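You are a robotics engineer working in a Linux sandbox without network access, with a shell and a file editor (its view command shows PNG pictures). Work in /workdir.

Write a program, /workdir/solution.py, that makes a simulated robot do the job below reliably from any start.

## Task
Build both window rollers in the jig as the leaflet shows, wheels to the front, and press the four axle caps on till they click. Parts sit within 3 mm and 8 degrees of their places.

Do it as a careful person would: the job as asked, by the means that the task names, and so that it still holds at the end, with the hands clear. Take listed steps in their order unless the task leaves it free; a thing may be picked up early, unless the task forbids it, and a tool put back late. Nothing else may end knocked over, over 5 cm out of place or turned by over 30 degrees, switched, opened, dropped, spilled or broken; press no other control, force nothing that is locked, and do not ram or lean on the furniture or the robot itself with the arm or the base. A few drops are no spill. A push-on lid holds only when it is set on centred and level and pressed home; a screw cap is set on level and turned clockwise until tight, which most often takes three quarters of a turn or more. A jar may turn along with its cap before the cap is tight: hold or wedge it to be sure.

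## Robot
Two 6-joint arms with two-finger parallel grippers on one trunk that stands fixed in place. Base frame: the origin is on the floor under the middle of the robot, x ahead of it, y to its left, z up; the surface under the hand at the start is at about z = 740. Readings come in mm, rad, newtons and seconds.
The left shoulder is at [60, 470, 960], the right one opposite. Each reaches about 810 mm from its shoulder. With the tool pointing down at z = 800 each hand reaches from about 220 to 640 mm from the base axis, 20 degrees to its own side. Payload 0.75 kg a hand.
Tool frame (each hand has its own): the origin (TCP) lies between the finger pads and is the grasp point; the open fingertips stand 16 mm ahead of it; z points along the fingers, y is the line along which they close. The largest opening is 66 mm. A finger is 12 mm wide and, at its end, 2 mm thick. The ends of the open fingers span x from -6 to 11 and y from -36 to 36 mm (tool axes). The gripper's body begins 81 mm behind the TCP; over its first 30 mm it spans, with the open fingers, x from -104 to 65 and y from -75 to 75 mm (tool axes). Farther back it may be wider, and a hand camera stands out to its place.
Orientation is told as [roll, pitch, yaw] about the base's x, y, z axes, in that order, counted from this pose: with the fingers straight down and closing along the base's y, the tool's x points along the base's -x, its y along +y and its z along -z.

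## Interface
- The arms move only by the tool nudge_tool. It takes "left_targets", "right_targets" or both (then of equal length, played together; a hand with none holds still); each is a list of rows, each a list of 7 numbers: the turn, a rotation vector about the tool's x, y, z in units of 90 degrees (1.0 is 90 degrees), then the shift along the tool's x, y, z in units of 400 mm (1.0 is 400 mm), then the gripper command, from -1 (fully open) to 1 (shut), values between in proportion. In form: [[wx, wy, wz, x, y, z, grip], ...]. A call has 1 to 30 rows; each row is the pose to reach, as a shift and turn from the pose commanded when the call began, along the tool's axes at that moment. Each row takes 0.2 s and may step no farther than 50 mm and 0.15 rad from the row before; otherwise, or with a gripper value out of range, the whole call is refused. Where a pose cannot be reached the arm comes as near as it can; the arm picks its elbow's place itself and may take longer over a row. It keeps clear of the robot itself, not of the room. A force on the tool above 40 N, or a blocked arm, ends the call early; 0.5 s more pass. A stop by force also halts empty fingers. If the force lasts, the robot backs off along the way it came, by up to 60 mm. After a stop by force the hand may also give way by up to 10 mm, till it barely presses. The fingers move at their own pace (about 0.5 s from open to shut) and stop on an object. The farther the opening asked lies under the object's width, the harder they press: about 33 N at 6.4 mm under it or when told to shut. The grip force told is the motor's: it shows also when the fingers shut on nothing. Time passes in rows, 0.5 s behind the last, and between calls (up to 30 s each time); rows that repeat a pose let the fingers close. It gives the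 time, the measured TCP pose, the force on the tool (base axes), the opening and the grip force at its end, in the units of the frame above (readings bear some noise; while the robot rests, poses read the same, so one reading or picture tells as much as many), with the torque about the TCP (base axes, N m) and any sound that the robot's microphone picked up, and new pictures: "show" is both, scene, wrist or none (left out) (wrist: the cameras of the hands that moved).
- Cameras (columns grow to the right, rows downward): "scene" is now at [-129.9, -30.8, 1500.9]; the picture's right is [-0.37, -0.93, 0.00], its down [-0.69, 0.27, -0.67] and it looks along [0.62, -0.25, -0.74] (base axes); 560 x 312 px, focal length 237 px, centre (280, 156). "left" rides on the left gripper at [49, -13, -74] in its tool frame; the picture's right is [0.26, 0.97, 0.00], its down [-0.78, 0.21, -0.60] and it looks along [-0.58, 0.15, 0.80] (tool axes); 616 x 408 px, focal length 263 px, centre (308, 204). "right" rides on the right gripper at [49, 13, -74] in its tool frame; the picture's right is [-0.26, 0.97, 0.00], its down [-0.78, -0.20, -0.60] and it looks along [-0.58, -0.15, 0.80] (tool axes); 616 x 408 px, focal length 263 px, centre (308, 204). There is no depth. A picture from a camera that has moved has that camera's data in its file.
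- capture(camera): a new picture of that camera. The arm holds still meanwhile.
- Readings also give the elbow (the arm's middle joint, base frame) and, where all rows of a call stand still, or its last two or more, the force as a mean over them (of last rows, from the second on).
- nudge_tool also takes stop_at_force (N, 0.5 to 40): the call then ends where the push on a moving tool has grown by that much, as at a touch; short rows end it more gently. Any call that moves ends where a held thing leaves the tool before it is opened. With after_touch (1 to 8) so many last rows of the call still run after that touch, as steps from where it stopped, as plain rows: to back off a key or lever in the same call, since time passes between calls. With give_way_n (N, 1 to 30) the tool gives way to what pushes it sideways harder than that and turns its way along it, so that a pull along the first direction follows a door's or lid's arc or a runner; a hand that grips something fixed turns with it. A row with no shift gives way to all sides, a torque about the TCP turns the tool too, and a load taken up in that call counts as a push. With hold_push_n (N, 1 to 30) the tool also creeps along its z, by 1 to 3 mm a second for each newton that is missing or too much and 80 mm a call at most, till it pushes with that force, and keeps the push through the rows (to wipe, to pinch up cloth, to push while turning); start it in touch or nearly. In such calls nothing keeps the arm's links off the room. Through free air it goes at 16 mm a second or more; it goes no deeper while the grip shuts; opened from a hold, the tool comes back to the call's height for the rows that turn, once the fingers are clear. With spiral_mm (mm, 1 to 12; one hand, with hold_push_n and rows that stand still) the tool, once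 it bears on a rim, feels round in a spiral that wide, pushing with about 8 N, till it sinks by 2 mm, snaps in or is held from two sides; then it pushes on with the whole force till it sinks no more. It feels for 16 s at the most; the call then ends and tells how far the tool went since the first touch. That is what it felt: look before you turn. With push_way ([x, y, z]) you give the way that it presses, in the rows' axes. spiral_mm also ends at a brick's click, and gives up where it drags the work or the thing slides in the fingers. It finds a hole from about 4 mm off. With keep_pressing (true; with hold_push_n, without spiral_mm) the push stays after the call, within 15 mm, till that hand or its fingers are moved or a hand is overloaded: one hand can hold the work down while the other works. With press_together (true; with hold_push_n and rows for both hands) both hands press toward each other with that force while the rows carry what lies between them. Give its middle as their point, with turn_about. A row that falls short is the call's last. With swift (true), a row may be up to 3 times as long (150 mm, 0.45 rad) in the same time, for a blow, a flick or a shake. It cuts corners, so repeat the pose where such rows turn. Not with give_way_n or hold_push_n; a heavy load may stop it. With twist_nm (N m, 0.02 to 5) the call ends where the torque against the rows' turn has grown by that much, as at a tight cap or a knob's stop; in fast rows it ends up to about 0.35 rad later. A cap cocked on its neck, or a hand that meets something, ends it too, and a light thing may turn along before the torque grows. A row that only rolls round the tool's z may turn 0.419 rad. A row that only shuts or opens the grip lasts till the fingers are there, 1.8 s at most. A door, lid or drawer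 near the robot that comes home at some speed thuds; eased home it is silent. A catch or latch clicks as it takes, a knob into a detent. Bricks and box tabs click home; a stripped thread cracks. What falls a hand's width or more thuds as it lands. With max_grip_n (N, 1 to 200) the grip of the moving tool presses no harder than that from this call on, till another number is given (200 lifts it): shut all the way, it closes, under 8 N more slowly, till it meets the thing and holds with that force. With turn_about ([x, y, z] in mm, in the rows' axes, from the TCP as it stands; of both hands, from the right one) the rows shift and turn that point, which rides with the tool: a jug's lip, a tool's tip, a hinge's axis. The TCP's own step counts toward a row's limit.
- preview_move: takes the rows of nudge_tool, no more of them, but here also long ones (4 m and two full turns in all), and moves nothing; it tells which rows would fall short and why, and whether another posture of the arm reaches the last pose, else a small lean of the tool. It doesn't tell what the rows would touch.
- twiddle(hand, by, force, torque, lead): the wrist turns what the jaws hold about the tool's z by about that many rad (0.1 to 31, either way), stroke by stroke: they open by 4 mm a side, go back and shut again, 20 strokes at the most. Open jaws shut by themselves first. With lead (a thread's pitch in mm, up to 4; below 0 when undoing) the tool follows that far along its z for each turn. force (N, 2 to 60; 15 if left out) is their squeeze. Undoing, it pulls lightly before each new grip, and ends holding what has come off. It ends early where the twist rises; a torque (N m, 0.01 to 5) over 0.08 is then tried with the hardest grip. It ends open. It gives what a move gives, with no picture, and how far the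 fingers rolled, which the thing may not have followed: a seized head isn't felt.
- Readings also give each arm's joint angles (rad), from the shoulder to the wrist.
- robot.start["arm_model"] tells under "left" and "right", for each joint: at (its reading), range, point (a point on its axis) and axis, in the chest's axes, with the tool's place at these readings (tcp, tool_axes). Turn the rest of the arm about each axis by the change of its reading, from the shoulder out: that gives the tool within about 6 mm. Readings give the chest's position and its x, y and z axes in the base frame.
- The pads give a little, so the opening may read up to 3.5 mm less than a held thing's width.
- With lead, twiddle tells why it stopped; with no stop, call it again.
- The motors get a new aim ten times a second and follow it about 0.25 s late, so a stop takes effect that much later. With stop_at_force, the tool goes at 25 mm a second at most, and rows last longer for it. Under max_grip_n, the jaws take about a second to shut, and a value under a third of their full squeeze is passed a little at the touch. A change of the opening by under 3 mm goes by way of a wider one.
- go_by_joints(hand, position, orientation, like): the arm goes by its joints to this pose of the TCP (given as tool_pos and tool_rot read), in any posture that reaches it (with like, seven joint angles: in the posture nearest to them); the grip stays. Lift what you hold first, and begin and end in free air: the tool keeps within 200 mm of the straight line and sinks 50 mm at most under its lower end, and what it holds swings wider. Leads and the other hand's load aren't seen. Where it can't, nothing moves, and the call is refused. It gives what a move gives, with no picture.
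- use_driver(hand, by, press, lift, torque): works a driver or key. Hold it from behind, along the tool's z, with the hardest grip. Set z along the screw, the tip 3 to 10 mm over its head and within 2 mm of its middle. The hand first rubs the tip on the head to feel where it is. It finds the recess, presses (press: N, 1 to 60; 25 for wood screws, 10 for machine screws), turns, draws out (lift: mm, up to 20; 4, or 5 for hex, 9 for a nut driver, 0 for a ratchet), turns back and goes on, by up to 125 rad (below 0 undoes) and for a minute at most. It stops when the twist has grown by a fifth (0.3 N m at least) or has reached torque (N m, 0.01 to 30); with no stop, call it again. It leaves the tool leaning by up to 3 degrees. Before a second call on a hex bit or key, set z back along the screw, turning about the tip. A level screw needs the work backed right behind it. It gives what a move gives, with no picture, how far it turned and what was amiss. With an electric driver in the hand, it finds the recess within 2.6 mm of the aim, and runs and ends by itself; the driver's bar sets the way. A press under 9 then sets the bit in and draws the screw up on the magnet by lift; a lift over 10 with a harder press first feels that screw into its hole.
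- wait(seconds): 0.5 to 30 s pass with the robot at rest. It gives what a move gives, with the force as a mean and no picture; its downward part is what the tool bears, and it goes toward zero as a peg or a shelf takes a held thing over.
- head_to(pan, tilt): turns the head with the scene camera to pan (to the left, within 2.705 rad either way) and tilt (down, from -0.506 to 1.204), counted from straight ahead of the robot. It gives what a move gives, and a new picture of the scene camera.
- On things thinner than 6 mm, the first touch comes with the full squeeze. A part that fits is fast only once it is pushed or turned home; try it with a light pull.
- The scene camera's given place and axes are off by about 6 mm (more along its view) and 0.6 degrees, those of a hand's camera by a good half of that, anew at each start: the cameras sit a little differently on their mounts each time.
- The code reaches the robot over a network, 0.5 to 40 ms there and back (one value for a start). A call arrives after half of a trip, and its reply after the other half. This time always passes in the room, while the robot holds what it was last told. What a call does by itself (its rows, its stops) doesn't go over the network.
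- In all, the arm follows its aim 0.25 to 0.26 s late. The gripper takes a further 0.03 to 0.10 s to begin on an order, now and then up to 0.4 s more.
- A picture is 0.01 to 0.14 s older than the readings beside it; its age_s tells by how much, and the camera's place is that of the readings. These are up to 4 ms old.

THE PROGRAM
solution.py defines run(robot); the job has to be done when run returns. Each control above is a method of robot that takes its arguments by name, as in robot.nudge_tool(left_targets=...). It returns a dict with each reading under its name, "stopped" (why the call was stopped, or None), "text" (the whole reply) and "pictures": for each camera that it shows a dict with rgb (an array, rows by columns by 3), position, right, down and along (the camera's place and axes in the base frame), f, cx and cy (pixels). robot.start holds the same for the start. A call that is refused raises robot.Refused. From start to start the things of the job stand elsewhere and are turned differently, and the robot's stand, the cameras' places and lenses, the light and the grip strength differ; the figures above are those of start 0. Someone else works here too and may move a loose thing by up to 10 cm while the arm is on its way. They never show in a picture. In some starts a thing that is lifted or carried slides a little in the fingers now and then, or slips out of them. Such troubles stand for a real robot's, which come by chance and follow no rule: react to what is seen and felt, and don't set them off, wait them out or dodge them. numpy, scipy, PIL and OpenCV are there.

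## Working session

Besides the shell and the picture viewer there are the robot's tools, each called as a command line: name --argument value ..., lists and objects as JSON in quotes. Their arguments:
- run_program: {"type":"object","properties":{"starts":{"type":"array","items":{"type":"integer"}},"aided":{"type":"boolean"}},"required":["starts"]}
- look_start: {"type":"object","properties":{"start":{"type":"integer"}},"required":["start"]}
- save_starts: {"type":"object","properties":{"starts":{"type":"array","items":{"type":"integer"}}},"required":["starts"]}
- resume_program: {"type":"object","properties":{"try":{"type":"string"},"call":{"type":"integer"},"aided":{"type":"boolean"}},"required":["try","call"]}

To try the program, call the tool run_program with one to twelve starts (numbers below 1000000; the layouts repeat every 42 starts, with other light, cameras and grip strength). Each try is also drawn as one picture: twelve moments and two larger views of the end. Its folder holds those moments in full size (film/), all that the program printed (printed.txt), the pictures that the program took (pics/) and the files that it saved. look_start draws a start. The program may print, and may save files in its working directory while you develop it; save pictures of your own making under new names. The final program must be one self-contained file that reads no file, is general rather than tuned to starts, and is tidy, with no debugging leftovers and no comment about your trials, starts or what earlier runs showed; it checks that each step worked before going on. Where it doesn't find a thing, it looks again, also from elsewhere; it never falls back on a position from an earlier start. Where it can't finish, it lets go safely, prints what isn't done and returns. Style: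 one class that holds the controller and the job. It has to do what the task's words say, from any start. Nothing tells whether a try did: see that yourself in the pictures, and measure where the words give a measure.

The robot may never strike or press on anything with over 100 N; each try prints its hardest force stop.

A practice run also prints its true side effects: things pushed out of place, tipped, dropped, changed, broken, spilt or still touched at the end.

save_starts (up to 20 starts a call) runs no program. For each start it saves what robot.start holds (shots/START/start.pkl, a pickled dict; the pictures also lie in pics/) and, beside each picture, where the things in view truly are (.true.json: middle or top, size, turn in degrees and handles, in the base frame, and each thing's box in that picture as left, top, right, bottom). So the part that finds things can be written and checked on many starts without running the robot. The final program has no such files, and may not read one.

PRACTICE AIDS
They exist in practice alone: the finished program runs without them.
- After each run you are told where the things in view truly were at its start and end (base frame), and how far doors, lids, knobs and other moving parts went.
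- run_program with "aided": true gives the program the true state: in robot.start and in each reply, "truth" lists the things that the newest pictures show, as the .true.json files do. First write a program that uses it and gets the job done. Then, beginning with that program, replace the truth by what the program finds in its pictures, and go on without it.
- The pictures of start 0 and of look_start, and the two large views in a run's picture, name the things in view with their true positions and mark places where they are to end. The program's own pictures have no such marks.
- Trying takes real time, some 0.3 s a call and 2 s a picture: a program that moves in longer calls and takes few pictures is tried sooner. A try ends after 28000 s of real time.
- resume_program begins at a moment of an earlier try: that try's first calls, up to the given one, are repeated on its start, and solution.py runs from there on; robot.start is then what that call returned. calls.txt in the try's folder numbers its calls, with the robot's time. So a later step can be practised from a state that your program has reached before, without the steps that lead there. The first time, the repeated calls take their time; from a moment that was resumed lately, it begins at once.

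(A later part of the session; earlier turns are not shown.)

```bash
cd /workdir && cat src/job.py
```

```text
# The controller and the job.

# An arm's error has these parts: offsets of its joints, a shift of its shoulder, a twist of the tool that belongs to
# one posture alone, and a twist of the camera on its mount.
JOINTS, SHIFT, SLACK, CAMERA = slice(0, 6), slice(6, 9), slice(9, 15), slice(15, 21)
SLACK_SPREAD = np.array([0.7, 0.7, 0.7, 0.004, 0.004, 0.004])
ARM_SPREAD = np.r_[np.radians([1, 0.8, 0.8, 3, 2.5, 2.5]), 5, 4, 3, SLACK_SPREAD, 2.6, 2.6, 5, 0.005, 0.005, 0.005]

CARRY = 66.0  # The fingertips' height over the bench on their way.
OUTLOOKS = (((-60, 60), (-160, 60), (-170, 250), (-50, 210), (90, 290)),  # Where each hand looks, from the jig.
            ((-80, 0), (-160, -40), (-160, -180), (-10, -180)))
PLAINEST_FIRST = ('plate', 'wheel', 'spacer', 'cap', 'housing', 'jig')


def new_arm(name, slot):
    return SimpleNamespace(name=name, slot=slot, error=np.zeros(len(ARM_SPREAD)), calibrated=False, aim=None,
                           play=np.zeros((2, 6)), seen_from=np.zeros(6), parked=False, opening=WIDE, load=None)


class RollerBuilder:
    """Builds both rollers, with one Kalman filter over the arms' errors and the poses of all things.

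    A step that does not work out raises RuntimeError; the hand is then freed and the step planned anew.
    """

    def __init__(self, robot):
        self.robot, self.reading, self.chance = robot, robot.start, np.random.default_rng(0)
        self.arms = [new_arm(hand, slice(21 * k, 21 * k + 21)) for k, hand in enumerate(HANDS)]
        self.spread = np.diag(np.tile(ARM_SPREAD, 2) ** 2)
        self.things, self.jig, self.lost_at = [], None, np.array([400.0, 0.0, TABLE])
        self.clicks, self.mishaps, self.troubled, self.failed_grips = 0, 0, False, []

    # What is believed about the arms and the things.

    def joints(self, arm):
        return read_joints(self.reading, arm.name)

    def grip_width(self, arm):
        return self.reading[arm.name + '_grip_width']

    def tool(self, arm, q=None):
        """Where the tool truly is at these joint readings, or at the present ones."""
        pose = forward(arm.name, (self.joints(arm) if q is None else q) + arm.error[JOINTS])[0]
        return shifted(pose, arm.error[SLACK] + np.r_[arm.error[SHIFT], 0, 0, 0])

    def joints_for(self, arm, pose):
        """The joint readings at which the tool truly has this pose; NaN where it is too far."""
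        pose = shifted(pose, -arm.error[SLACK] - np.r_[arm.error[SHIFT], 0, 0, 0])
        return inverse(arm.name, pose) - arm.error[JOINTS]

    def posture(self, arm, pose):
        q = self.joints_for(arm, pose)
        if not np.isfinite(q).all():
            raise RuntimeError('the %s arm cannot reach' % arm.name)
        return q

    def mount(self, arm):
        twist = arm.error[CAMERA]
        return MOUNT[arm.name] @ frame(turn(twist[3:]), twist[:3])

    def place_view(self, arm, view):
        """Notes in a view what takes poses from base axes back to its camera's axes."""
        view.back = np.linalg.inv(self.tool(arm) @ self.mount(arm))

    def new_thing(self, kind, shape, pose, spread, holder=None, on=None):
        size = len(self.spread)
        self.spread = np.pad(self.spread, (0, 6))
        thing = SimpleNamespace(kind=kind, shape=shape, slot=slice(size, size + 6), seat=None, misses=0, score=0.0)
        self.believe(thing, pose, spread, holder, on)
        return thing

    def believe(self, thing, pose, spread, holder=None, on=None):
        """Starts afresh with a thing's pose: in the tool's axes if it has a holder, tied to the thing it is on."""
        thing.pose, thing.holder = pose, holder
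        tie = lever(pose[:3, 3] - on.pose[:3, 3]) if on else np.zeros((6, 6))
        self.spread[thing.slot] = tie @ self.spread[(on or thing).slot]
        self.spread[:, thing.slot] = self.spread[:, (on or thing).slot] @ tie.T
        self.loosen(thing, spread)

    def loosen(self, thing, spread):
        """Grows less sure of a thing's pose or an arm's error."""
        self.spread[thing.slot, thing.slot] += np.diag(np.square(spread))

    def learn(self, fit):
        """The filter's update from one fit."""
        gain = self.spread @ fit.slopes.T @ np.linalg.inv(fit.expected)
        self.spread = self.spread - gain @ (fit.expected - fit.spread) @ gain.T
        self.spread = (self.spread + self.spread.T) / 2
        step = gain @ fit.twist
        for arm in self.arms:
            arm.error = arm.error + step[arm.slot]
        for thing in self.things:
            thing.pose = shifted(thing.pose, step[thing.slot])

    def forget(self, thing):
        self.things = [other for other in self.things if other is not thing]

    def lose(self, thing, pose):
        """Gives up a thing, which is to be sought anew around this pose."""
        self.forget(thing)
        self.lost_at = np.r_[pose[:2, 3], TABLE + 15]

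    def is_loose(self, thing):
        return thing is not self.jig and not thing.seat and not thing.holder

    def missing(self, kind):
        return sum(thing.kind == kind for thing in self.things) < (4 if kind in ('wheel', 'cap') else 2)

    def reliefs(self, without=None):
        placed = [(thing.shape, thing.pose) for thing in self.things if not thing.holder and thing is not without]
        return relief(placed + [(BENCH, self.jig.pose if self.jig else flat(470, -100, TABLE))])

    # Seeing.

    def picture(self, arm):
        """A new picture of the hand's camera; what was learnt about the last posture alone fades."""
        self.drive(arm, [arm.aim], show='wrist')
        view, q = prepare(self.reading['pictures'][arm.name]), self.joints(arm)
        view.mask = finger_mask(view, self.mount(arm), self.grip_width(arm))
        kept = 0.99 * np.exp(-np.linalg.norm((q - arm.seen_from) * (2, 2, 2, 1, 1, 1)) / 1.5)
        slack = slice(arm.slot.start + SLACK.start, arm.slot.start + SLACK.stop)
        arm.error[SLACK] *= kept
        self.spread[slack] *= kept
        self.spread[:, slack] *= kept
        self.spread[slack, slack] += np.diag((1 - kept ** 2) * SLACK_SPREAD ** 2)
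        arm.seen_from = q
        self.place_view(arm, view)
        return view

    def expect(self, arm, thing):
        """A thing's pose in the camera's axes, and how it changes with everything that is uncertain."""
        slopes, own, eye = np.zeros((6, len(self.spread))), np.zeros((6, len(arm.error))), self.mount(arm)
        if not thing.holder:
            q, point = self.joints(arm), thing.pose[:3, 3]
            tool = self.tool(arm, q)
            eye = tool @ eye
            own[:, JOINTS] = jacobian(arm.name, q + arm.error[JOINTS], point)
            own[:, SHIFT], own[:, SLACK] = np.eye(6, 3), lever(point - tool[:3, 3])
        pose, back = np.linalg.inv(eye) @ thing.pose, twist_axes(eye[:3, :3].T)
        slopes[:, thing.slot] = back
        slopes[:, arm.slot] = -back @ own - np.pad(lever(pose[:3, 3]), ((0, 0), (CAMERA.start, 0)))
        return pose, slopes

    def hiding(self, arm, view, thing):
        """The shapes that may hide a thing, with their poses in the camera's axes."""
        places = [(other, (np.linalg.inv(self.mount(arm)) if other.holder else view.back) @ other.pose)
                  for other in [thing] + self.things]
        way = places[0][1][:3, 3] / np.linalg.norm(places[0][1][:3, 3])
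        return [(other.shape, place) for other, place in places
                if other is not thing and (other is not self.jig or self.is_loose(thing))
                and np.linalg.norm(np.cross(place[:3, 3], way)) < thing.shape.radius + other.shape.radius + 10]

    def in_view(self, arm, view, thing):
        pose = view.back @ thing.pose
        return (np.linalg.norm(pose[:3, 3]) < (560 if thing is self.jig else 450)
                and visible_edges(view, thing.shape, pose, self.hiding(arm, view, thing), 4.0).share > 0.2)

    def sight(self, arm, view, thing, start=None):
        """Matches a thing in a picture, by a search or from a start; the fit tells whether it is good."""
        pose, slopes = self.expect(arm, thing)
        spread = slopes @ self.spread @ slopes.T + bias(thing.shape, pose)
        if start is None:
            fit = match(view, thing.shape, pose, spread, self.hiding(arm, view, thing), thing.kind != 'fingers')
        else:
            fit = refine(view, thing.shape, pose, spread, twist_between(pose, start), self.hiding(arm, view, thing))
        if fit:
            fit.slopes, fit.expected, fit.good = slopes, spread, fit.score > 0.38 and fit.surprise < 6
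        return fit

    def locate(self, arm, view, things):
        """Matches still things as one shape, which is harder to mistake than any of them, for the camera's pose."""
        sets = [visible_edges(view, thing.shape, view.back @ thing.pose, self.hiding(arm, view, thing), 0.01, False)
                for thing in things]
        middle = np.vstack([edges.points for edges in sets]).mean(0)
        pose, slopes = self.expect(arm, things[0])
        slopes, scene, pose = lever(middle - pose[:3, 3]) @ slopes, merged(sets, middle), frame(np.eye(3), middle)
        spread = slopes @ self.spread @ slopes.T + np.diag(np.repeat([0.3, 0.002], 3) ** 2)
        fit = match(view, scene, pose, spread, tries=3)
        if fit and fit.score < 0.6:
            other = match(view, scene, pose, spread + np.diag(np.repeat([4, 0.02], 3) ** 2), tries=3)
            if other and other.score > max(0.5, fit.score + 0.08):
                self.loosen(arm, 0.5 * ARM_SPREAD)
                fit = other
        return fit.pose @ np.linalg.inv(pose) @ view.back if fit and fit.score > 0.45 else None

    def recognise(self, arm, view, thing, start):
        """The fit of a known thing; one that is free to move is given up for a better fit close by."""
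        fit = None if start is None else self.sight(arm, view, thing, start)
        if not fit or not fit.good or fit.score < 0.55:
            fit = self.sight(arm, view, thing)
        if fit and not thing.seat and not thing.holder:
            doubt = doubt_on_bench(view, thing.kind, 3)
            rival = match(view, thing.shape, fit.pose, doubt, self.hiding(arm, view, thing))
            if rival and rival.score > max(0.5, fit.score + 0.04 if fit.good else 0):
                turning = 0.05 if len(thing.shape.boxes) else 0
                self.loosen(thing, [5, 5, 4, 0.1, 0.1, 0.1] if is_fallen(thing) else [5, 5, 0, 0, 0, turning])
                fit = self.sight(arm, view, thing, rival.pose)
        return fit

    def look(self, arm, view=None):
        """Matches all things near the camera, and looks for those that are missing."""
        view = view or self.picture(arm)
        shown = [thing for thing in self.things if not thing.holder and self.in_view(arm, view, thing)]
        shown.sort(key=lambda thing: PLAINEST_FIRST.index(thing.kind))
        back = self.locate(arm, view, shown) if len(shown) > 1 else None
        for thing in self.things:
            thing.score = 0.0
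        for thing in shown + ([arm.load] if arm.load else []):
            fit = self.recognise(arm, view, thing, None if back is None or thing.holder else back @ thing.pose)
            if fit and fit.good:
                self.learn(fit)
                thing.misses, thing.score = 0, fit.score
            elif fit and fit.edges.share > 0.6:
                thing.misses += 1
        self.things = [thing for thing in self.things if thing.misses < 2 or not self.is_loose(thing)]
        self.place_view(arm, view)
        for thing in sorted(filter(self.is_loose, self.things), key=lambda thing: (thing.shape.radius, thing.score)):
            if any(other is not thing and not other.holder and overlaps(other, thing) for other in self.things):
                self.forget(thing)
        self.discover(arm, view, [kind for kind in KINDS if self.missing(kind)])
        return view

    def is_bare(self, places):
        return lookup(self.reliefs().fair, map_cells(places)) == 0

    def bench_in(self, view, cell):
        """A grid on the bench, its pixels, and which of them show; notes the wood's colour in the view."""
        (near, far), (right, left) = BENCH_AREA
        grid = np.moveaxis(np.mgrid[near:far:cell, right:left:cell, 5:6], 0, -1)[:, :, 0]
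        places, eye = apply(self.jig.pose, grid), np.linalg.inv(view.back @ self.jig.pose)[:3, 3]
        points = apply(view.back, places)
        pixels = project(view, points)
        shown = (points[..., 2] > 20) & (pixels > 0).all(-1) & (pixels < view.size - 1).all(-1)
        shown &= ~lookup(view.mask, pixels) & (np.linalg.norm(points, axis=-1) < min(560, 2.2 * eye[2]))
        coarse = grid[::5, ::5]
        hidden = covered(BENCH, eye, coarse.reshape(-1, 3), 0).reshape(coarse.shape[:2])
        shown &= ~hidden.repeat(5, 0).repeat(5, 1)[:len(grid), :grid.shape[1]]
        bare = shown & self.is_bare(places)
        view.wood = np.median(lookup(view.colour, pixels[bare]) if bare.any() else view.colour[~view.mask], 0)
        return places, pixels, shown

    def discover(self, arm, view, kinds, cell=1.5):
        """Adds the parts of these kinds that stand on the bench, in the picture, where nothing was known to be."""
        if not kinds:
            return
        back = view.back
        places, pixels, usable = self.bench_in(view, cell)
        for kind in kinds:
            usable &= self.is_bare(places)
            if usable.sum() < 1000:
                return
            yaws = np.arange(0, np.pi, max(0.13, 5 / SHAPES[kind].radius)) if KINDS[kind].turns <= 2 else [0.0]
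            fits = [best_way_round(view, kind, back @ flat(*places[at][:2], TABLE, yaw), 3.0)
                    for at, yaw in patches(view, pixels, usable, kind, cell, yaws)]
            for fit in sorted(filter(None, fits), key=lambda fit: -fit.score):
                if fit.score > 0.53 and fit.edges.share > 0.65 and self.missing(kind):
                    self.add(arm, view, kind, fit)

    def add(self, arm, view, kind, fit):
        """Takes a thing that was found standing on the bench into the filter, and gives it if it agrees with it."""
        pose, eye = np.linalg.inv(view.back) @ fit.pose, np.linalg.inv(view.back)[:3, 3]
        place = eye + (pose[:3, 3] - eye) * (TABLE - eye[2]) / (pose[2, 3] - eye[2])
        turning = 0.001 if kind in ('wheel', 'cap') else 0.1
        thing = self.new_thing(kind, SHAPES[kind], flat(*place, yaw_of(pose)), [30, 30, 0.1, 0.001, 0.001, turning])
        self.things.append(thing)
        fit = self.sight(arm, view, thing, fit.pose)
        if not fit or not fit.good or any(overlaps(other, thing) for other in self.things[:-1] if not other.holder):
            self.forget(thing)
            return None
        self.learn(fit)
        thing.score = fit.score
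        self.place_view(arm, view)
        return thing

    def clue(self, arm, view, kind):
        """Notes in a view the edges and colours that no known thing explains, and where a part may then be."""
        _, pixels, shown = self.bench_in(view, 1.5)
< truncated lines 280-591 >
...(self.arms, OUTLOOKS):
            for x, y in spots:
                view = self.look_at(arm, self.jig.pose[:3, 3] + (x, y, 0), 220)
                if view:
                    self.look(arm, view)
        self.measure_jig()

    def inspect(self, spot, distance):
        """Looks at a spot with the nearer hand; lists that arm with its view, or nothing if neither gets there."""
        for arm in sorted(self.arms, key=lambda arm: np.linalg.norm(spot - SHOULDER[arm.name]) + 150 * arm.parked):
            view = self.look_at(arm, spot, distance)
            if view:
                return [(arm, self.look(arm, view))]
        return []

    def hunt(self, kind, spot):
        """Looks at a spot from several sides for a part that has fallen and may lie any way up."""
        seen, shape = [], SHAPES[kind]
        for shift, distance in (((0, 0, 0), 170), ((-25, 30, 0), 110), ((-25, -30, 0), 130)):
            if self.missing(kind):
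                seen += self.inspect(spot + shift + self.chance.normal(0, 5, 3), distance)
        if seen and self.missing(kind):
            clues = [self.clue(arm, view, kind) for arm, view in seen]
            pose = unearth(clues, shape, self.things, self.reliefs().close, self.chance)
            if pose is not None:
                if KINDS[kind].two_faced and pose[2, 2] < 0.5 * pose[0, 2]:
                    pose = pose @ frame(about(0, np.pi), shape.height * UP)
                self.things.append(self.new_thing(kind, shape, pose, [1.5, 1.5, 2, 0.06, 0.06, 0.06], on=self.jig))

    def search(self, kind):
        """Looks over the bench until no part of a kind is missing: for one that stands, then for a fallen one."""
        middle = self.jig.pose[:3, 3]
        spots = [self.lost_at, middle + 15 * UP] + [middle + (x, y, 0) for side in OUTLOOKS for x, y in side]
        spots.sort(key=lambda spot: np.linalg.norm(spot - self.lost_at))
        for spot in spots:
            if self.missing(kind):
                self.inspect(spot, 200)
        for spot in spots:
            self.hunt(kind, spot)

    # Taking a part.

    def confirm(self, arm, part):
        """Looks at a loose part before it is taken, and makes sure which way round it lies."""
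        view = self.look(arm)
        fit = best_way_round(view, part.kind, view.back @ part.pose, 1.0)
        seen = fit and part.score and any(thing is part for thing in self.things)
        if not seen or abs(yaw_of(np.linalg.inv(view.back @ part.pose) @ fit.pose)) > 1:
            self.lose(part, part.pose)
            self.discover(arm, view, [part.kind])
            raise RuntimeError('a %s is not where it was seen' % part.kind)

    def straddle(self, arm, goal, leeway):
        """Lowers the open fingers to a pose, within their own plane, and tells whether they have come near enough."""
        up = UP - goal[2, 1] * goal[:3, 1]
        over = {height: frame(goal[:3, :3], goal[:3, 3] + height * (up / up[2] - UP)) for height in (17, 11)}
        self.poise(arm, over[17], 17, level_at=0)
        self.sink(arm, over[11], 11, TIP)
        for height in (0.3, 0, 0):
            if self.sink(arm, goal, height, TIP, free=False) < 1.3:
                break
        axes = np.array([np.cross(goal[:3, 1], up), goal[:3, 1], up])
        return (np.abs(axes @ self.miss(arm, goal, -0.3, TIP)) < leeway * np.array([2.0, 2.5, 1.7])).all()

    def pick(self, plan):
        arm, part, grip = plan.arm, plan.part, plan.grip
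        arm.opening = WIDE
        self.fly(arm, self.posture(arm, raised(part.pose @ plan.take, CARRY)))
        self.confirm(arm, part)
        self.poise(arm, part.pose @ plan.take, 32)
        self.confirm(arm, part)
        self.set_opening(arm, grip.opening)
        for leeway in (1.0, 1.2, 1.6):
            goal = part.pose @ plan.take
            if self.straddle(arm, goal, leeway):
                break
            self.spread[arm.slot, arm.slot][SLACK, SLACK] += np.diag([2, 2, 2, 0, 0, 0])
            self.look(arm)
        else:
            raise RuntimeError('the fingers did not get down to the %s' % part.kind)
        width = self.set_opening(arm, 0)
        if not max(grip.width - 4.5, 0.4) < width < grip.width + 2:
            raise RuntimeError('the %s is not in the fingers' % part.kind)
        held = np.linalg.inv(self.tool(arm)) @ part.pose
        held[1, 3] -= carried(held @ plan.take, TIP)[1]  # The fingers centre it as they shut.
        self.believe(part, held, [0.8, 0.4, 0.6, 0.02, 0.03, 0.03], arm)
        arm.load, arm.load_width, arm.source = part, width, goal
        self.rise(arm, max(40, tip_height(goal) + 25))
        self.look_holding(arm)

    def holds(self, arm):
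        return self.grip_width(arm) > arm.load_width - min(4, arm.load_width / 2)

    def look_holding(self, arm):
        """Looks at the load and what lies under it; a load that has slid in the fingers is sought anew."""
        load = arm.load
        self.loosen(load, [0.3, 0.1, 0.3, 0.005, 0.01, 0.005])
        view = self.look(arm)
        if not self.holds(arm):
            raise RuntimeError('the %s slipped out' % load.kind)
        if not load.score:
            self.loosen(load, [2.5, 0.5, 2.5, 0.05, 0.15, 0.05])
            self.look(arm, view)
        if not load.score:
            raise RuntimeError('the %s cannot be seen in the fingers' % load.kind)

    # Putting it down.

    def goal_of(self, plan):
        """The tool's pose with its load at the target, as both are believed to be now."""
        target, held = seat_pose(plan.seat) if plan.seat else plan.goal, plan.part.pose
        return spun(target, plan.put @ held, plan.part.kind) @ np.linalg.inv(held)

    def lower(self, plan, height, free=False):
        """Takes the load to that height over its target, and tells at which height it has come to rest."""
        return self.sink(plan.arm, self.goal_of(plan), height, plan.part.pose[:3, 3], 4, free)

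    def align(self, plan, entry):
        """Brings the load to just over its entry, by sight."""
        arm, part = plan.arm, plan.part
        for _ in range(4):
            self.poise(arm, self.goal_of(plan), entry + 11, part.pose[:3, 3], entry)
            self.look_holding(arm)
            goal = raised(self.goal_of(plan), entry)
            gap = twist_between(self.tool(arm, np.r_[self.posture(arm, goal)[:3], self.joints(arm)[3:]]), goal)
            if np.linalg.norm(gap[3:]) < max(0.6 / part.shape.radius, 0.012):
                break
        self.lower(plan, entry + 6.5, free=True)
        self.look_holding(arm)
        self.lower(plan, entry + 2.5, free=True)

    def press(self, arm, point, clicks):
        """Presses straight down with a point of the tool, harder and harder, until there have been so many clicks."""
        q, rest = self.joints(arm), arm.aim
        give = -jacobian(arm.name, q + arm.error[JOINTS], carried(self.tool(arm), point))[2] / 1000 / STIFFNESS
        for force in (4, 7, 10, 13, 16, 20):
            if self.clicks < clicks:
                self.glide(arm, [rest + force * give], 6)
        self.glide(arm, [0.65 * rest + 0.35 * arm.aim], 15)
        return self.clicks >= clicks

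    def insert(self, plan):
        """Lowers the load from over its entry into its seat, and tells whether it got there."""
        facts, clicks, point = KINDS[plan.part.kind], self.clicks + 1, plan.part.pose[:3, 3]
        for target in (max(facts.entry - 5.5, facts.release - 1), facts.release - 1.5, facts.release - 1.5):
            height = self.lower(plan, target)
            aside = np.linalg.norm(self.miss(plan.arm, self.goal_of(plan), 0, point)[:2])
            if height > facts.entry - 0.6 or aside > 2.6:
                return False
            if plan.part.kind == 'cap':
                return self.press(plan.arm, point, clicks)
            if height + max(0, aside - 1.2) < facts.home:
                return True
        return False

    def release(self, plan):
        """Lets go and looks; fingers that reach in between the wheels and the wall open little, lest they wedge."""
        arm, part = plan.arm, plan.part
        fingers = apply(self.tool(arm), finger_points(plan.grip.width + 5))
        deep = plan.seat and part.kind == 'spacer' and clearance(self.reliefs().close, fingers) < 0.5
        part.pose, part.seat, arm.load = self.tool(arm) @ part.pose, plan.seat, None
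        if plan.seat:
            self.believe(part, seated_pose(part), [0.7, 0.7, 2.5, 0.04, 0.04, 0.02], on=plan.seat.on)
        else:
            self.believe(part, flat(*part.pose[:2, 3], TABLE, yaw_of(part.pose)), [1.5, 1.5, 0.1, 0.001, 0.001, 0.03])
        self.set_opening(arm, arm.load_width + 3.3 if deep else plan.grip.width + 5)
        self.rise(arm, CARRY)
        self.set_opening(arm, WIDE)
        return self.look(arm)

    def put_on_bench(self, plan):
        if clearance(self.reliefs().fair, apply(plan.goal, plan.part.shape.points)) < -2:
            raise RuntimeError('something lies where the %s was to be put down' % plan.part.kind)
        self.poise(plan.arm, self.goal_of(plan), 12, plan.part.pose[:3, 3], 0)
        self.lower(plan, 1)
        self.lower(plan, -2)
        self.release(plan)

    def put_in_seat(self, plan):
        for _ in range(4):
            self.align(plan, KINDS[plan.part.kind].entry)
            if self.insert(plan) and self.holds(plan.arm):
                self.check_seat(plan.arm, self.release(plan), plan.part)
                return
        raise RuntimeError('the %s does not go in' % plan.part.kind)

    def place(self, plan):
        arm = plan.arm
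        self.rise(arm, CARRY)
        self.fly(arm, self.posture(arm, raised(plan.put, min(CARRY, CARRY + 8 - tip_height(plan.put)))))
        self.look_holding(arm)
        if plan.seat:
            self.put_in_seat(plan)
        else:
            self.put_on_bench(plan)

    def sits(self, arm, view, part):
        """Whether a part shows in its seat, or a cap has clicked and stayed; if not, it is where it was last seen."""
        seen = part.pose
        self.believe(part, seated_pose(part), [0.5, 0.5, 0.3, 0.004, 0.004, 0.01], on=part.seat.on)
        if part.kind == 'cap':
            if self.clicks >= sum(thing.kind == 'cap' and not self.is_loose(thing) for thing in self.things):
                return True
        else:
            fit = self.sight(arm, view, part)
            if fit and fit.surprise < 4 and fit.score > max(0.38, part.score - 0.12):
                self.learn(fit)
                return True
        self.believe(part, seen, [2, 2, 3, 0.06, 0.06, 0.04], on=part.seat.on)
        return False

    def check_seat(self, arm, view, part):
        """Makes sure that a part sits, from elsewhere too if need be; one that does not is to be taken anew."""
        for distance in (70, 110, None):
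            if self.sits(arm, view, part):
                return
            other = distance and self.look_at(arm, seated_pose(part)[:3, 3], distance)
            view = self.look(arm, other) if other else view
        part.seat = None
        if not part.score:
            self.lose(part, part.pose)
        raise RuntimeError('the %s does not sit right' % part.kind)

    def has_landed(self, part, seat):
        """Whether a part that has fallen sits in this seat."""
        if is_near(part, seat):
            for arm, view in self.inspect(part.pose[:3, 3], 70):
                part.seat = seat
                if not self.sits(arm, view, part):
                    part.seat = None
        return part.seat is seat

    # The job.

    def free_hand(self, arm):
        """After a mishap: puts a load back where it was taken, and gets the hand up and open."""
        load, arm.load = arm.load, None
        if load:
            self.lose(load, self.tool(arm) @ load.pose)
            if self.set_opening(arm, 0) > 1.2:
                self.rise(arm, CARRY + 12)
                self.fly(arm, self.posture(arm, raised(arm.source, CARRY)))
                self.poise(arm, arm.source, 12, level_at=0)
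                self.sink(arm, arm.source, 0, TIP, 4, free=False)
                self.lose(load, arm.source)
        self.set_opening(arm, self.grip_width(arm) + 6)
        self.rise(arm, CARRY + 12)
        self.set_opening(arm, WIDE)
        self.sync(arm)

    def attempt(self, step, *arguments):
        """Takes a step with free hands, and tells whether it worked."""
        try:
            for arm in self.arms:
                if self.troubled and not arm.parked:
                    self.free_hand(arm)
            self.troubled = False
            step(*arguments)
        except (RuntimeError, ValueError, cv2.error) as mishap:
            print('That did not work:', mishap)
            self.troubled, self.mishaps = True, self.mishaps + 1
        return not self.troubled

    def insist(self, step, *arguments):
        """Attempts a step up to three times, and tells whether it worked."""
        return any(self.attempt(step, *arguments) for _ in range(3))

    def move_part(self, kind, seats):
        """Takes one part of a kind, a fallen one first, to one of these seats or to a better place for that."""
        self.search(kind)
        parts = [thing for thing in self.things if thing.kind == kind and self.is_loose(thing)]
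        if not parts:
            raise RuntimeError('no %s was found' % kind)
        parts = list(filter(is_fallen, parts))[:1] or parts
        if any(self.has_landed(parts[0], seat) for seat in seats):
            return
        plan = self.plan(kind, parts, seats)
        self.failed_grips.append(plan.grip)
        self.pick(plan)
        self.place(plan)
        self.failed_grips.pop()

    def fill(self, kind):
        """One step of the leaflet: a part of this kind goes to each of its seats. Tells how many stay empty."""
        facts, self.mishaps, self.failed_grips = KINDS[kind], 0, []
        seats = [SimpleNamespace(on=thing, pose=pose) for thing in self.things
                 if thing.kind == facts.on and not self.is_loose(thing) for pose in facts.seats]
        for _ in range(4 * len(seats) + 8):
            if seats and self.mishaps < 10:
                self.attempt(self.move_part, kind, seats)
            seats = [seat for seat in seats if not any(thing.seat is seat for thing in self.things)]
        return len(seats)

    def assemble(self):
        """Follows the leaflet as far as it can, and tells how far that is."""
        if not self.insist(self.survey):
            return 'Not done: the jig was not found, so nothing is built.'
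        for kind in KINDS:
            empty = self.fill(kind)
            if empty:
                return 'Not done: %d of the %ss, and all that comes after them in the leaflet.' % (empty, kind)
        return 'Both rollers are built.'

    def build(self):
        outcome = self.assemble()
        for arm in self.arms:
            self.insist(self.park, arm)
        print(outcome)


def run(robot):
    RollerBuilder(robot).build()
```

```bash
cd /workdir && sed -n 278,595p src/job.py
```

```text
        """Notes in a view the edges and colours that no known thing explains, and where a part may then be."""
        _, pixels, shown = self.bench_in(view, 1.5)
        plain, bench = np.ones(view.mask.shape, np.float32), np.zeros(view.mask.shape, np.uint8)
        view.tint = tint(view, kind) * ~view.mask
        for thing in filter(lambda thing: not thing.holder, self.things):
            edges = visible_edges(view, thing.shape, view.back @ thing.pose, self.hiding(arm, view, thing), 1.0)
            for pixel in edges.pixels.round().astype(int):
                cv2.circle(plain, pixel.tolist(), 2, 0.25, -1)
            if edges.count and thing.kind == kind:
                cv2.fillConvexPoly(view.tint, cv2.convexHull(edges.pixels.round().astype(np.int32)), 0.0)
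        bench[tuple(pixels[shown].astype(int).T[::-1])] = 1
        size = SHAPES[kind].radius ** 0.5 * view.f / (np.linalg.inv(view.back)[2, 3] - TABLE)
        blob = cv2.GaussianBlur(view.tint, (0, 0), size) - cv2.GaussianBlur(view.tint, (0, 0), 4 * size)
        view.odds = (np.maximum(blob, 0).astype(float) ** 2 + 1e-6) * cv2.dilate(bench, np.ones((7, 7)))
        novel = view.fields[1] * np.maximum(plain, cv2.dilate(view.tint, np.ones((5, 5)))) * ~view.mask
        view.novel = [blurred(novel, blur) for blur in (0.5 * size, 0.25 * size, 0.8)]
        return view

    # Moving the arms.

    def call(self, name, **arguments):
        """Works a control, keeps its reply and counts the caps that are heard to snap on or to pop off."""
        try:
            self.reading = getattr(self.robot, name)(**arguments)
        except self.robot.Refused as refusal:
            raise RuntimeError(str(refusal)) from refusal
        for sounds in re.findall('heard:.*', self.reading['text']):
            self.clicks += sounds.count('snap') - sounds.count('pop')

    def sync(self, arm):
        """Goes by the joints to where the arm is, after which its aim is known exactly."""
        q = self.joints(arm)
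        pose, like = forward(arm.name, q)[0], np.insert(q * SENSE[arm.name], 2, 0)
        self.call('go_by_joints', hand=arm.name, position=pose[:3, 3].tolist(), like=like.tolist(),
                  orientation=Rotation.from_matrix(pose[:3, :3] @ DOWN).as_euler('xyz').tolist())
        arm.aim = q

    def drive(self, arm, aims, **options):
        """Sends joint aims as rows."""
        for first in range(0, len(aims), 20):
            batch = np.array(aims[first:first + 20])
            steps = np.linalg.inv(forward(arm.name, arm.aim)[0]) @ forward(arm.name, batch)[0]
            rows = np.c_[turn_of(steps[:, :3, :3]) / (np.pi / 2), steps[:, :3, 3] / 400,
                         np.full(len(batch), 1 - 2 * arm.opening / WIDE)]
            self.call('nudge_tool', **{arm.name + '_targets': rows.tolist()}, **options)
            arm.aim = batch[-1]
            if self.reading['stopped'] or 'out of reach' in self.reading['text']:
                arm.aim = self.joints(arm)
                raise RuntimeError('the %s arm was stopped: %s' % (arm.name, self.reading['stopped'] or 'out of reach'))

    def glide(self, arm, aims, pace=40.0):
        """Eases the aim along a path of joint aims, at up to pace millimetres a row."""
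        aims = np.vstack([arm.aim, aims])
        poses = forward(arm.name, aims)[0]
        shifts = np.linalg.norm(np.diff(poses[:, :3, 3], axis=0), axis=1) / pace
        turns = np.linalg.norm(turn_of(poses[1:, :3, :3] @ np.swapaxes(poses[:-1, :3, :3], 1, 2)), axis=1) / 0.125
        length = np.r_[0, np.cumsum(np.max([shifts, turns, np.abs(np.diff(aims, axis=0)).max(1) / 0.2], 0) + 1e-9)]
        count = int(length[-1]) + 4
        speeds = np.minimum(1, 0.4 * np.arange(1, count + 1)) * np.r_[np.ones(count - 3), 0.6, 0.25, 0.05]
        marks = np.r_[np.cumsum(speeds) / speeds.sum(), 1] * length[-1]
        self.drive(arm, np.stack([np.interp(marks, length, column) for column in aims.T], 1))

    def follow(self, arm, path, pace=40.0, free=True):
        """Leads the joints' readings along a path, aiming past it by the friction, which is learnt in free air."""
        ahead, back = friction_lag(arm.name, path[1:])
        ways, lag = np.diff(path, axis=0), path[0] - arm.aim
        lags = np.where(ways > 1e-6, ahead + arm.play[0], np.where(ways < -1e-6, back + arm.play[1], lag))
        self.glide(arm, np.stack([path[:-1] - lags, path[1:] - lags], 1).reshape(-1, 6), pace)
        if free:
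            surprise = np.clip(self.joints(arm) - path[-1], -0.008, 0.008) * (0.8, 0.8, 0.8, 0.3, 0.3, 0.3)
            arm.play = np.clip(arm.play + surprise * [ways[-1] > 1e-6, ways[-1] < -1e-6], -0.02, 0.02)

    def slide(self, arm, point, goal, wrist=None, pace=15.0, free=True):
        """Takes a point of the tool straight to a goal by the three large joints; the wrist goes to its angles."""
        q = self.joints(arm)
        start, path = carried(self.tool(arm, q), point), [q]
        count = 1 + int(np.linalg.norm(goal - start) / 12)
        for share in np.arange(1, count + 1) / count:
            q = np.r_[q[:3], path[0][3:] + (0 if wrist is None else share * (wrist - path[0][3:]))]
            for _ in range(3):
                now = carried(self.tool(arm, q), point)
                slopes = jacobian(arm.name, q + arm.error[JOINTS], now)[:3, :3]
                q = q + np.r_[np.linalg.solve(slopes, start + share * (goal - start) - now), 0, 0, 0]
            path.append(q)
        if not 0.3 < q[2] < 3:
            raise RuntimeError('the %s arm cannot reach' % arm.name)
        self.follow(arm, np.array(path), pace, free)

    def poise(self, arm, goal, height, point=TIP, level_at=None):
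        """Brings the tool over a pose, turned so that it will have that pose's axes at the height level_at."""
        wrist = self.posture(arm, raised(goal, height if level_at is None else level_at))[3:]
        self.slide(arm, point, carried(goal, point) + height * UP, wrist)

    def miss(self, arm, goal, height, point):
        """How far a point of the tool is from that height over its goal."""
        return carried(goal, point) + height * UP - carried(self.tool(arm), point)

    def sink(self, arm, goal, height, point, pace=8.0, free=True):
        """Takes a point of the tool to that height over its goal, and tells at which height it has come to rest."""
        self.slide(arm, point, carried(goal, point) + height * UP, pace=pace, free=free)
        return -self.miss(arm, goal, 0, point)[2]

    def rise(self, arm, height):
        """Lifts the fingertips straight to this height over the bench."""
        tool = self.tool(arm)
        tip = carried(tool, TIP)
        lift = TABLE + height - tip[2]
        wrist = self.joints_for(arm, raised(tool, lift))[3:]
        if lift > 1:
            self.slide(arm, TIP, tip + lift * UP, wrist if np.isfinite(wrist).all() else None, free=False)

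    def set_opening(self, arm, opening):
        """Moves the fingers, and tells how far apart they stop."""
        arm.opening = min(opening, WIDE)
        self.drive(arm, [arm.aim] * 3)
        return self.grip_width(arm)

    def routes(self, arm, goal):
        """Joint paths to a posture, low ones first; those that keep a load level come before the others."""
        start, share = self.joints(arm), np.linspace(0, 1, 41)
        first, last = self.tool(arm, start), self.tool(arm, goal)
        swing = np.arctan2(last[1, 1], last[0, 1]) - np.arctan2(first[1, 1], first[0, 1])
        bump = np.minimum(1, 1.6 * np.sin(np.pi * share))
        for back, lift in ((0, 0), (0, 30), (0, 70), (60, 30), (0, 130), (120, 70), (0, 200)):
            way = ramp(share, 0.1, 0.9) if lift > 30 or back else share
            for angle in swing + np.array([0, -2, 2]) * np.pi:
                rest = turn_of(about(2, -angle) @ last[:3, :3] @ first[:3, :3].T)
                rots = about(2, way * angle) @ Rotation.from_rotvec(np.outer(way, rest)).as_matrix() @ first[:3, :3]
                line = first[:3, 3] + np.outer(way, last[:3, 3] - first[:3, 3]) + np.outer(bump, (-back, 0, lift))
                path = self.joints_for(arm, frame(rots, line))
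                if np.isfinite(awkwardness(path[1:-1])).all() and np.abs(np.diff(path, axis=0)).max() < 0.3:
                    yield path
            yield start + np.outer(way, goal - start) + np.outer(bump, [0, -lift - back, 1.5 * back, 0, 0, 0]) / 550

    def fly(self, arm, goal, parking=False):
        """Moves to a posture by the clearest route, after the other arm has made room."""
        for other in self.arms:
            if other is not arm and not other.parked and not parking:
                self.park(other)
        maps, own = self.reliefs(), finger_points(self.grip_width(arm))
        if arm.load:
            own = np.vstack([own, apply(arm.load.pose, arm.load.shape.points[::5])])
        best, fewest = None, np.inf
        for path in self.routes(arm, goal):
            tools = self.tool(arm, path)
            points = np.concatenate([apply(tools, own), body_points(arm.name, path, tools)], 1)
            gaps, narrows = clearance(maps.fair, points), (clearance(maps.wide, points) < 10).sum()
            if gaps.min() > min(6, gaps[0] - 1, gaps[-1] - 1) and narrows < fewest:
                best, fewest = path, narrows
            if fewest == 0:
                break
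        if best is None:
            raise RuntimeError('no clear way for the %s arm' % arm.name)
        arm.parked = False
        self.follow(arm, best)
        arm.parked = parking

    def park(self, arm):
        rest = inverse(arm.name, frame(DOWN, SHOULDER[arm.name] + (270, 0, 70)))
        self.fly(arm, np.r_[rest[:5], np.clip(self.joints(arm)[5], -2, 2)], parking=True)

    # Planning.

    def costs(self, arm, kind, holds, poses, maps, seated=False):
        """For each pose of a part and each grip (held so): the least cost over its symmetry, and that tool pose.

        All grips are listed twice, for the wrist rolled either way, since a load stays level while it keeps to one.
        """
        facts = KINDS[kind]
        spins = flat(0, 0, 0, np.arange(facts.turns) * 2 * np.pi / facts.turns)
        tools = poses[:, None, None] @ spins @ holds[:, None]
        openings = np.array([grip.width + 5 if seated else grip.opening for grip in facts.grips])
        q = self.joints_for(arm, tools)
        cost = np.maximum(awkwardness(q), awkwardness(self.joints_for(arm, raised(tools, CARRY))))
        for some in np.array_split(np.argwhere(np.isfinite(cost)), 1 + cost.size // 8000):
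            at = tuple(some.T)
            fingers = apply(tools[at], finger_points(openings[at[1]]))
            body = np.concatenate([body_points(arm.name, q[at], tools[at]),
                                   apply(raised(tools[at], 30), finger_points(WIDE)[::3])], 1)
            clear = (clearance(maps.close, fingers) > 0) & (clearance(maps.fair, body) > 5)
            narrow = 0.5 * (clearance(maps.fair, fingers) < 0) + 1.5 * (clearance(maps.wide, body) < 9)
            cost[at] += np.where(clear, narrow, np.inf)
        cost += 4 * ramp(-tools[..., 2, 0], 0.3, 0.8)  # A camera under the hand sees little.
        cost = np.hstack([cost + 0.4 * np.fmax(0, side * q[..., 5]) for side in (-1, 1)])
        best = cost.argmin(2)[..., None, None, None]
        return cost.min(2), np.take_along_axis(np.hstack([tools, tools]), best, 2)[:, :, 0]

    def free_spots(self, part, maps):
        """Poses on the bench where a part can be put down to be taken anew."""
        x, y, yaw = np.mgrid[-195:50:30, -225:260:30, 0:2 * np.pi / KINDS[part.kind].turns:np.pi / 6].reshape(3, -1)
        spots = self.jig.pose @ flat(x, y, 0, yaw)
        points = apply(spots, part.shape.points[::4] * (1, 1, 0))
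        on_bench = (points[..., :2] - self.jig.pose[:2, 3] > np.array(BENCH_AREA)[:, 0] + 22).all((1, 2))
        return spots[on_bench & (clearance(maps.wide, points) > -2)]

    def distrust(self, grip):
        """A cost for being like the grips that have failed in this step."""
        return sum(np.exp(-np.linalg.norm(grip.pose - bad.pose) / 5)
                   for bad in self.failed_grips if bad.width == grip.width)

    def plan(self, kind, parts, seats):
        """The cheapest next move of a part: straight to a seat, or to a spot from which it can get there."""
        facts, maps, plans = KINDS[kind], self.reliefs(parts[0] if is_fallen(parts[0]) else None), []
        extra = np.tile([grip.cost + self.distrust(grip) for grip in facts.grips], 2)
        final = extra + np.tile([np.inf if grip.lean > STEEP else 0 for grip in facts.grips], 2)
        holds = np.array([grip.pose for grip in facts.grips])
        rests = np.array([tipped(SHAPES[kind], grip) for grip in facts.grips]) @ holds
        sources = np.array([part.pose for part in parts])
        goals = raised(np.array([seat_pose(seat) for seat in seats]), facts.release)
        takes = [self.costs(arm, kind, holds, sources, maps) for arm in self.arms]
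        puts = [self.costs(arm, kind, holds, goals, maps, seated=True) for arm in self.arms]

        def consider(cost, hand, part, grip, tool, seat=None):
            arm, way = self.arms[hand], (2 * facts.grips)[grip]
            plans.append(SimpleNamespace(cost=cost + 0.3 * arm.parked, arm=arm, part=parts[part], grip=way, seat=seat,
                                         take=np.linalg.inv(sources[part]) @ takes[hand][1][part, grip],
                                         put=tool, goal=tool @ np.linalg.inv(way.pose)))

        for hand in (0, 1):
            total = takes[hand][0][:, None] + puts[hand][0] + final
            part, seat, grip = np.unravel_index(total.argmin(), total.shape)
            consider(total.min(), hand, part, grip, puts[hand][1][seat, grip], seats[seat])
        if min(plan.cost for plan in plans) > 3:
            for part in range(len(parts)):
                maps = self.reliefs(parts[part])
                spots = self.free_spots(parts[part], maps)
                stops = [self.costs(arm, kind, rests, spots, maps) for arm in self.arms]
                onward = np.min([(stop[0] + put[0].min(0) + final).min(1) for stop, put in zip(stops, puts)], 0)
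                for hand in (0, 1):
                    total = takes[hand][0][part] + stops[hand][0] + extra + np.minimum(onward, 20)[:, None] + 1.5
                    spot, grip = np.unravel_index(total.argmin(), total.shape)
                    consider(total.min(), hand, part, grip, stops[hand][1][spot, grip])
        best = min(plans, key=lambda plan: plan.cost)
        if not np.isfinite(best.cost):
            self.lose(parts[0], sources[0])
            raise RuntimeError('no way to take a %s' % kind)
        return best

    # Finding the jig and the parts.

    def vantage(self, arm, point, distance):
        """The best clear posture from which to see a point about that far beyond the fingers, if there is one."""
        rots = leaning(*np.mgrid[0:2 * np.pi:np.pi / 12, 0.1:0.75:0.1].reshape(2, -1))
        tools = frame(rots, point - rots @ (-0.2 * distance, 0, distance))
        q = self.joints_for(arm, tools)
        cost = awkwardness(q) + 0.3 * np.abs(q - self.joints(arm)).sum(1) + 4 * (1 + rots[:, 2, 2])
        q, tools, cost = (each[np.isfinite(cost)] for each in (q, tools, cost))
        points = np.concatenate([apply(tools, finger_points(WIDE)), body_points(arm.name, q, tools)], 1)
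        cost[clearance(self.reliefs().wide, points) < 20] = np.inf
        return q[cost.argmin()] if np.isfinite(cost).any() else None

    def look_at(self, arm, point, distance):
        """Takes a picture of a point from about that far beyond the fingers, if the arm can."""
        q = self.vantage(arm, point, distance)
        if q is None:
            return None
        arm.opening = WIDE
        self.fly(arm, q)
        view = self.picture(arm)
        if not arm.calibrated:
            self.calibrate(arm, view)
        return view

    def calibrate(self, arm, view):
        """Finds the camera's place on the hand from how it sees the open fingers."""
        fingers = self.new_thing('fingers', finger_shape(WIDE), np.eye(4), [0.2, 0.2, 0.3, 0.002, 0.002, 0.002], arm)
        fit = self.sight(arm, view, fingers)
        if fit and fit.good:
            self.learn(fit)
            arm.calibrated = True
            view.mask = finger_mask(view, self.mount(arm), WIDE)
            self.place_view(arm, view)

    def find_jig(self, view, around, step, spread):
        """The best fit of the jig in a picture, sought from a grid of places."""
        axes = twist_axes(view.back[:3, :3])
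        fits = [match(view, SHAPES['jig'], view.back @ around @ flat(x, y, 0), axes @ np.diag(spread) ** 2 @ axes.T)
                for x, y in step * np.mgrid[-1:2, -2:3].reshape(2, -1).T]
        return max((fit for fit in fits if fit and fit.edges.share > 0.5 and fit.score > 0.42),
                   key=lambda fit: fit.score, default=None)

    def spot_jig(self):
        """Finds roughly where the jig stands, which tells where the bench and the leaflet are."""
        for x, y in ((560, 20), (510, -70), (510, 70)):
            for arm in self.arms:
                view = self.look_at(arm, np.array([x, y, TABLE]), 290)
                fit = view and self.find_jig(view, flat(530, 0, TABLE), 65, [18, 18, 10, 0.05, 0.05, 0.06])
                if fit:
                    self.jig = SimpleNamespace(pose=flat(*(np.linalg.inv(view.back) @ fit.pose)[:2, 3], TABLE))
                    self.look(arm, view)
                    return
        raise RuntimeError('the jig was not found')

    def measure_jig(self):
        """Measures the jig from near by, with a camera whose place is known from the parts around it."""
        rough = self.jig.pose
        for distance in (170, 140, 220):
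            for arm in sorted(self.arms, key=lambda arm: arm.parked):
                view = self.look_at(arm, rough[:3, 3], distance)
                fit = view and self.find_jig(self.look(arm, view), rough, 14, [7, 7, 1.5, 0.006, 0.006, 0.03])
                jig = fit and fit.score > 0.5 and self.add(arm, view, 'jig', fit)
                if jig:
                    self.jig = jig
                    return
        raise RuntimeError('the jig could not be measured')

    def survey(self):
        """Finds the parts and the jig, and brings both cameras into agreement with them."""
        self.spread, self.things, self.jig = np.diag(np.tile(ARM_SPREAD, 2) ** 2), [], None
        for arm in self.arms:
            arm.error, arm.calibrated = np.zeros_like(arm.error), False
            self.sync(arm)
        self.spot_jig()
        for arm, spots in zip(self.arms, OUTLOOKS):
            for x, y in spots:
                view = self.look_at(arm, self.jig.pose[:3, 3] + (x, y, 0), 220)
                if view:
                    self.look(arm, view)
```

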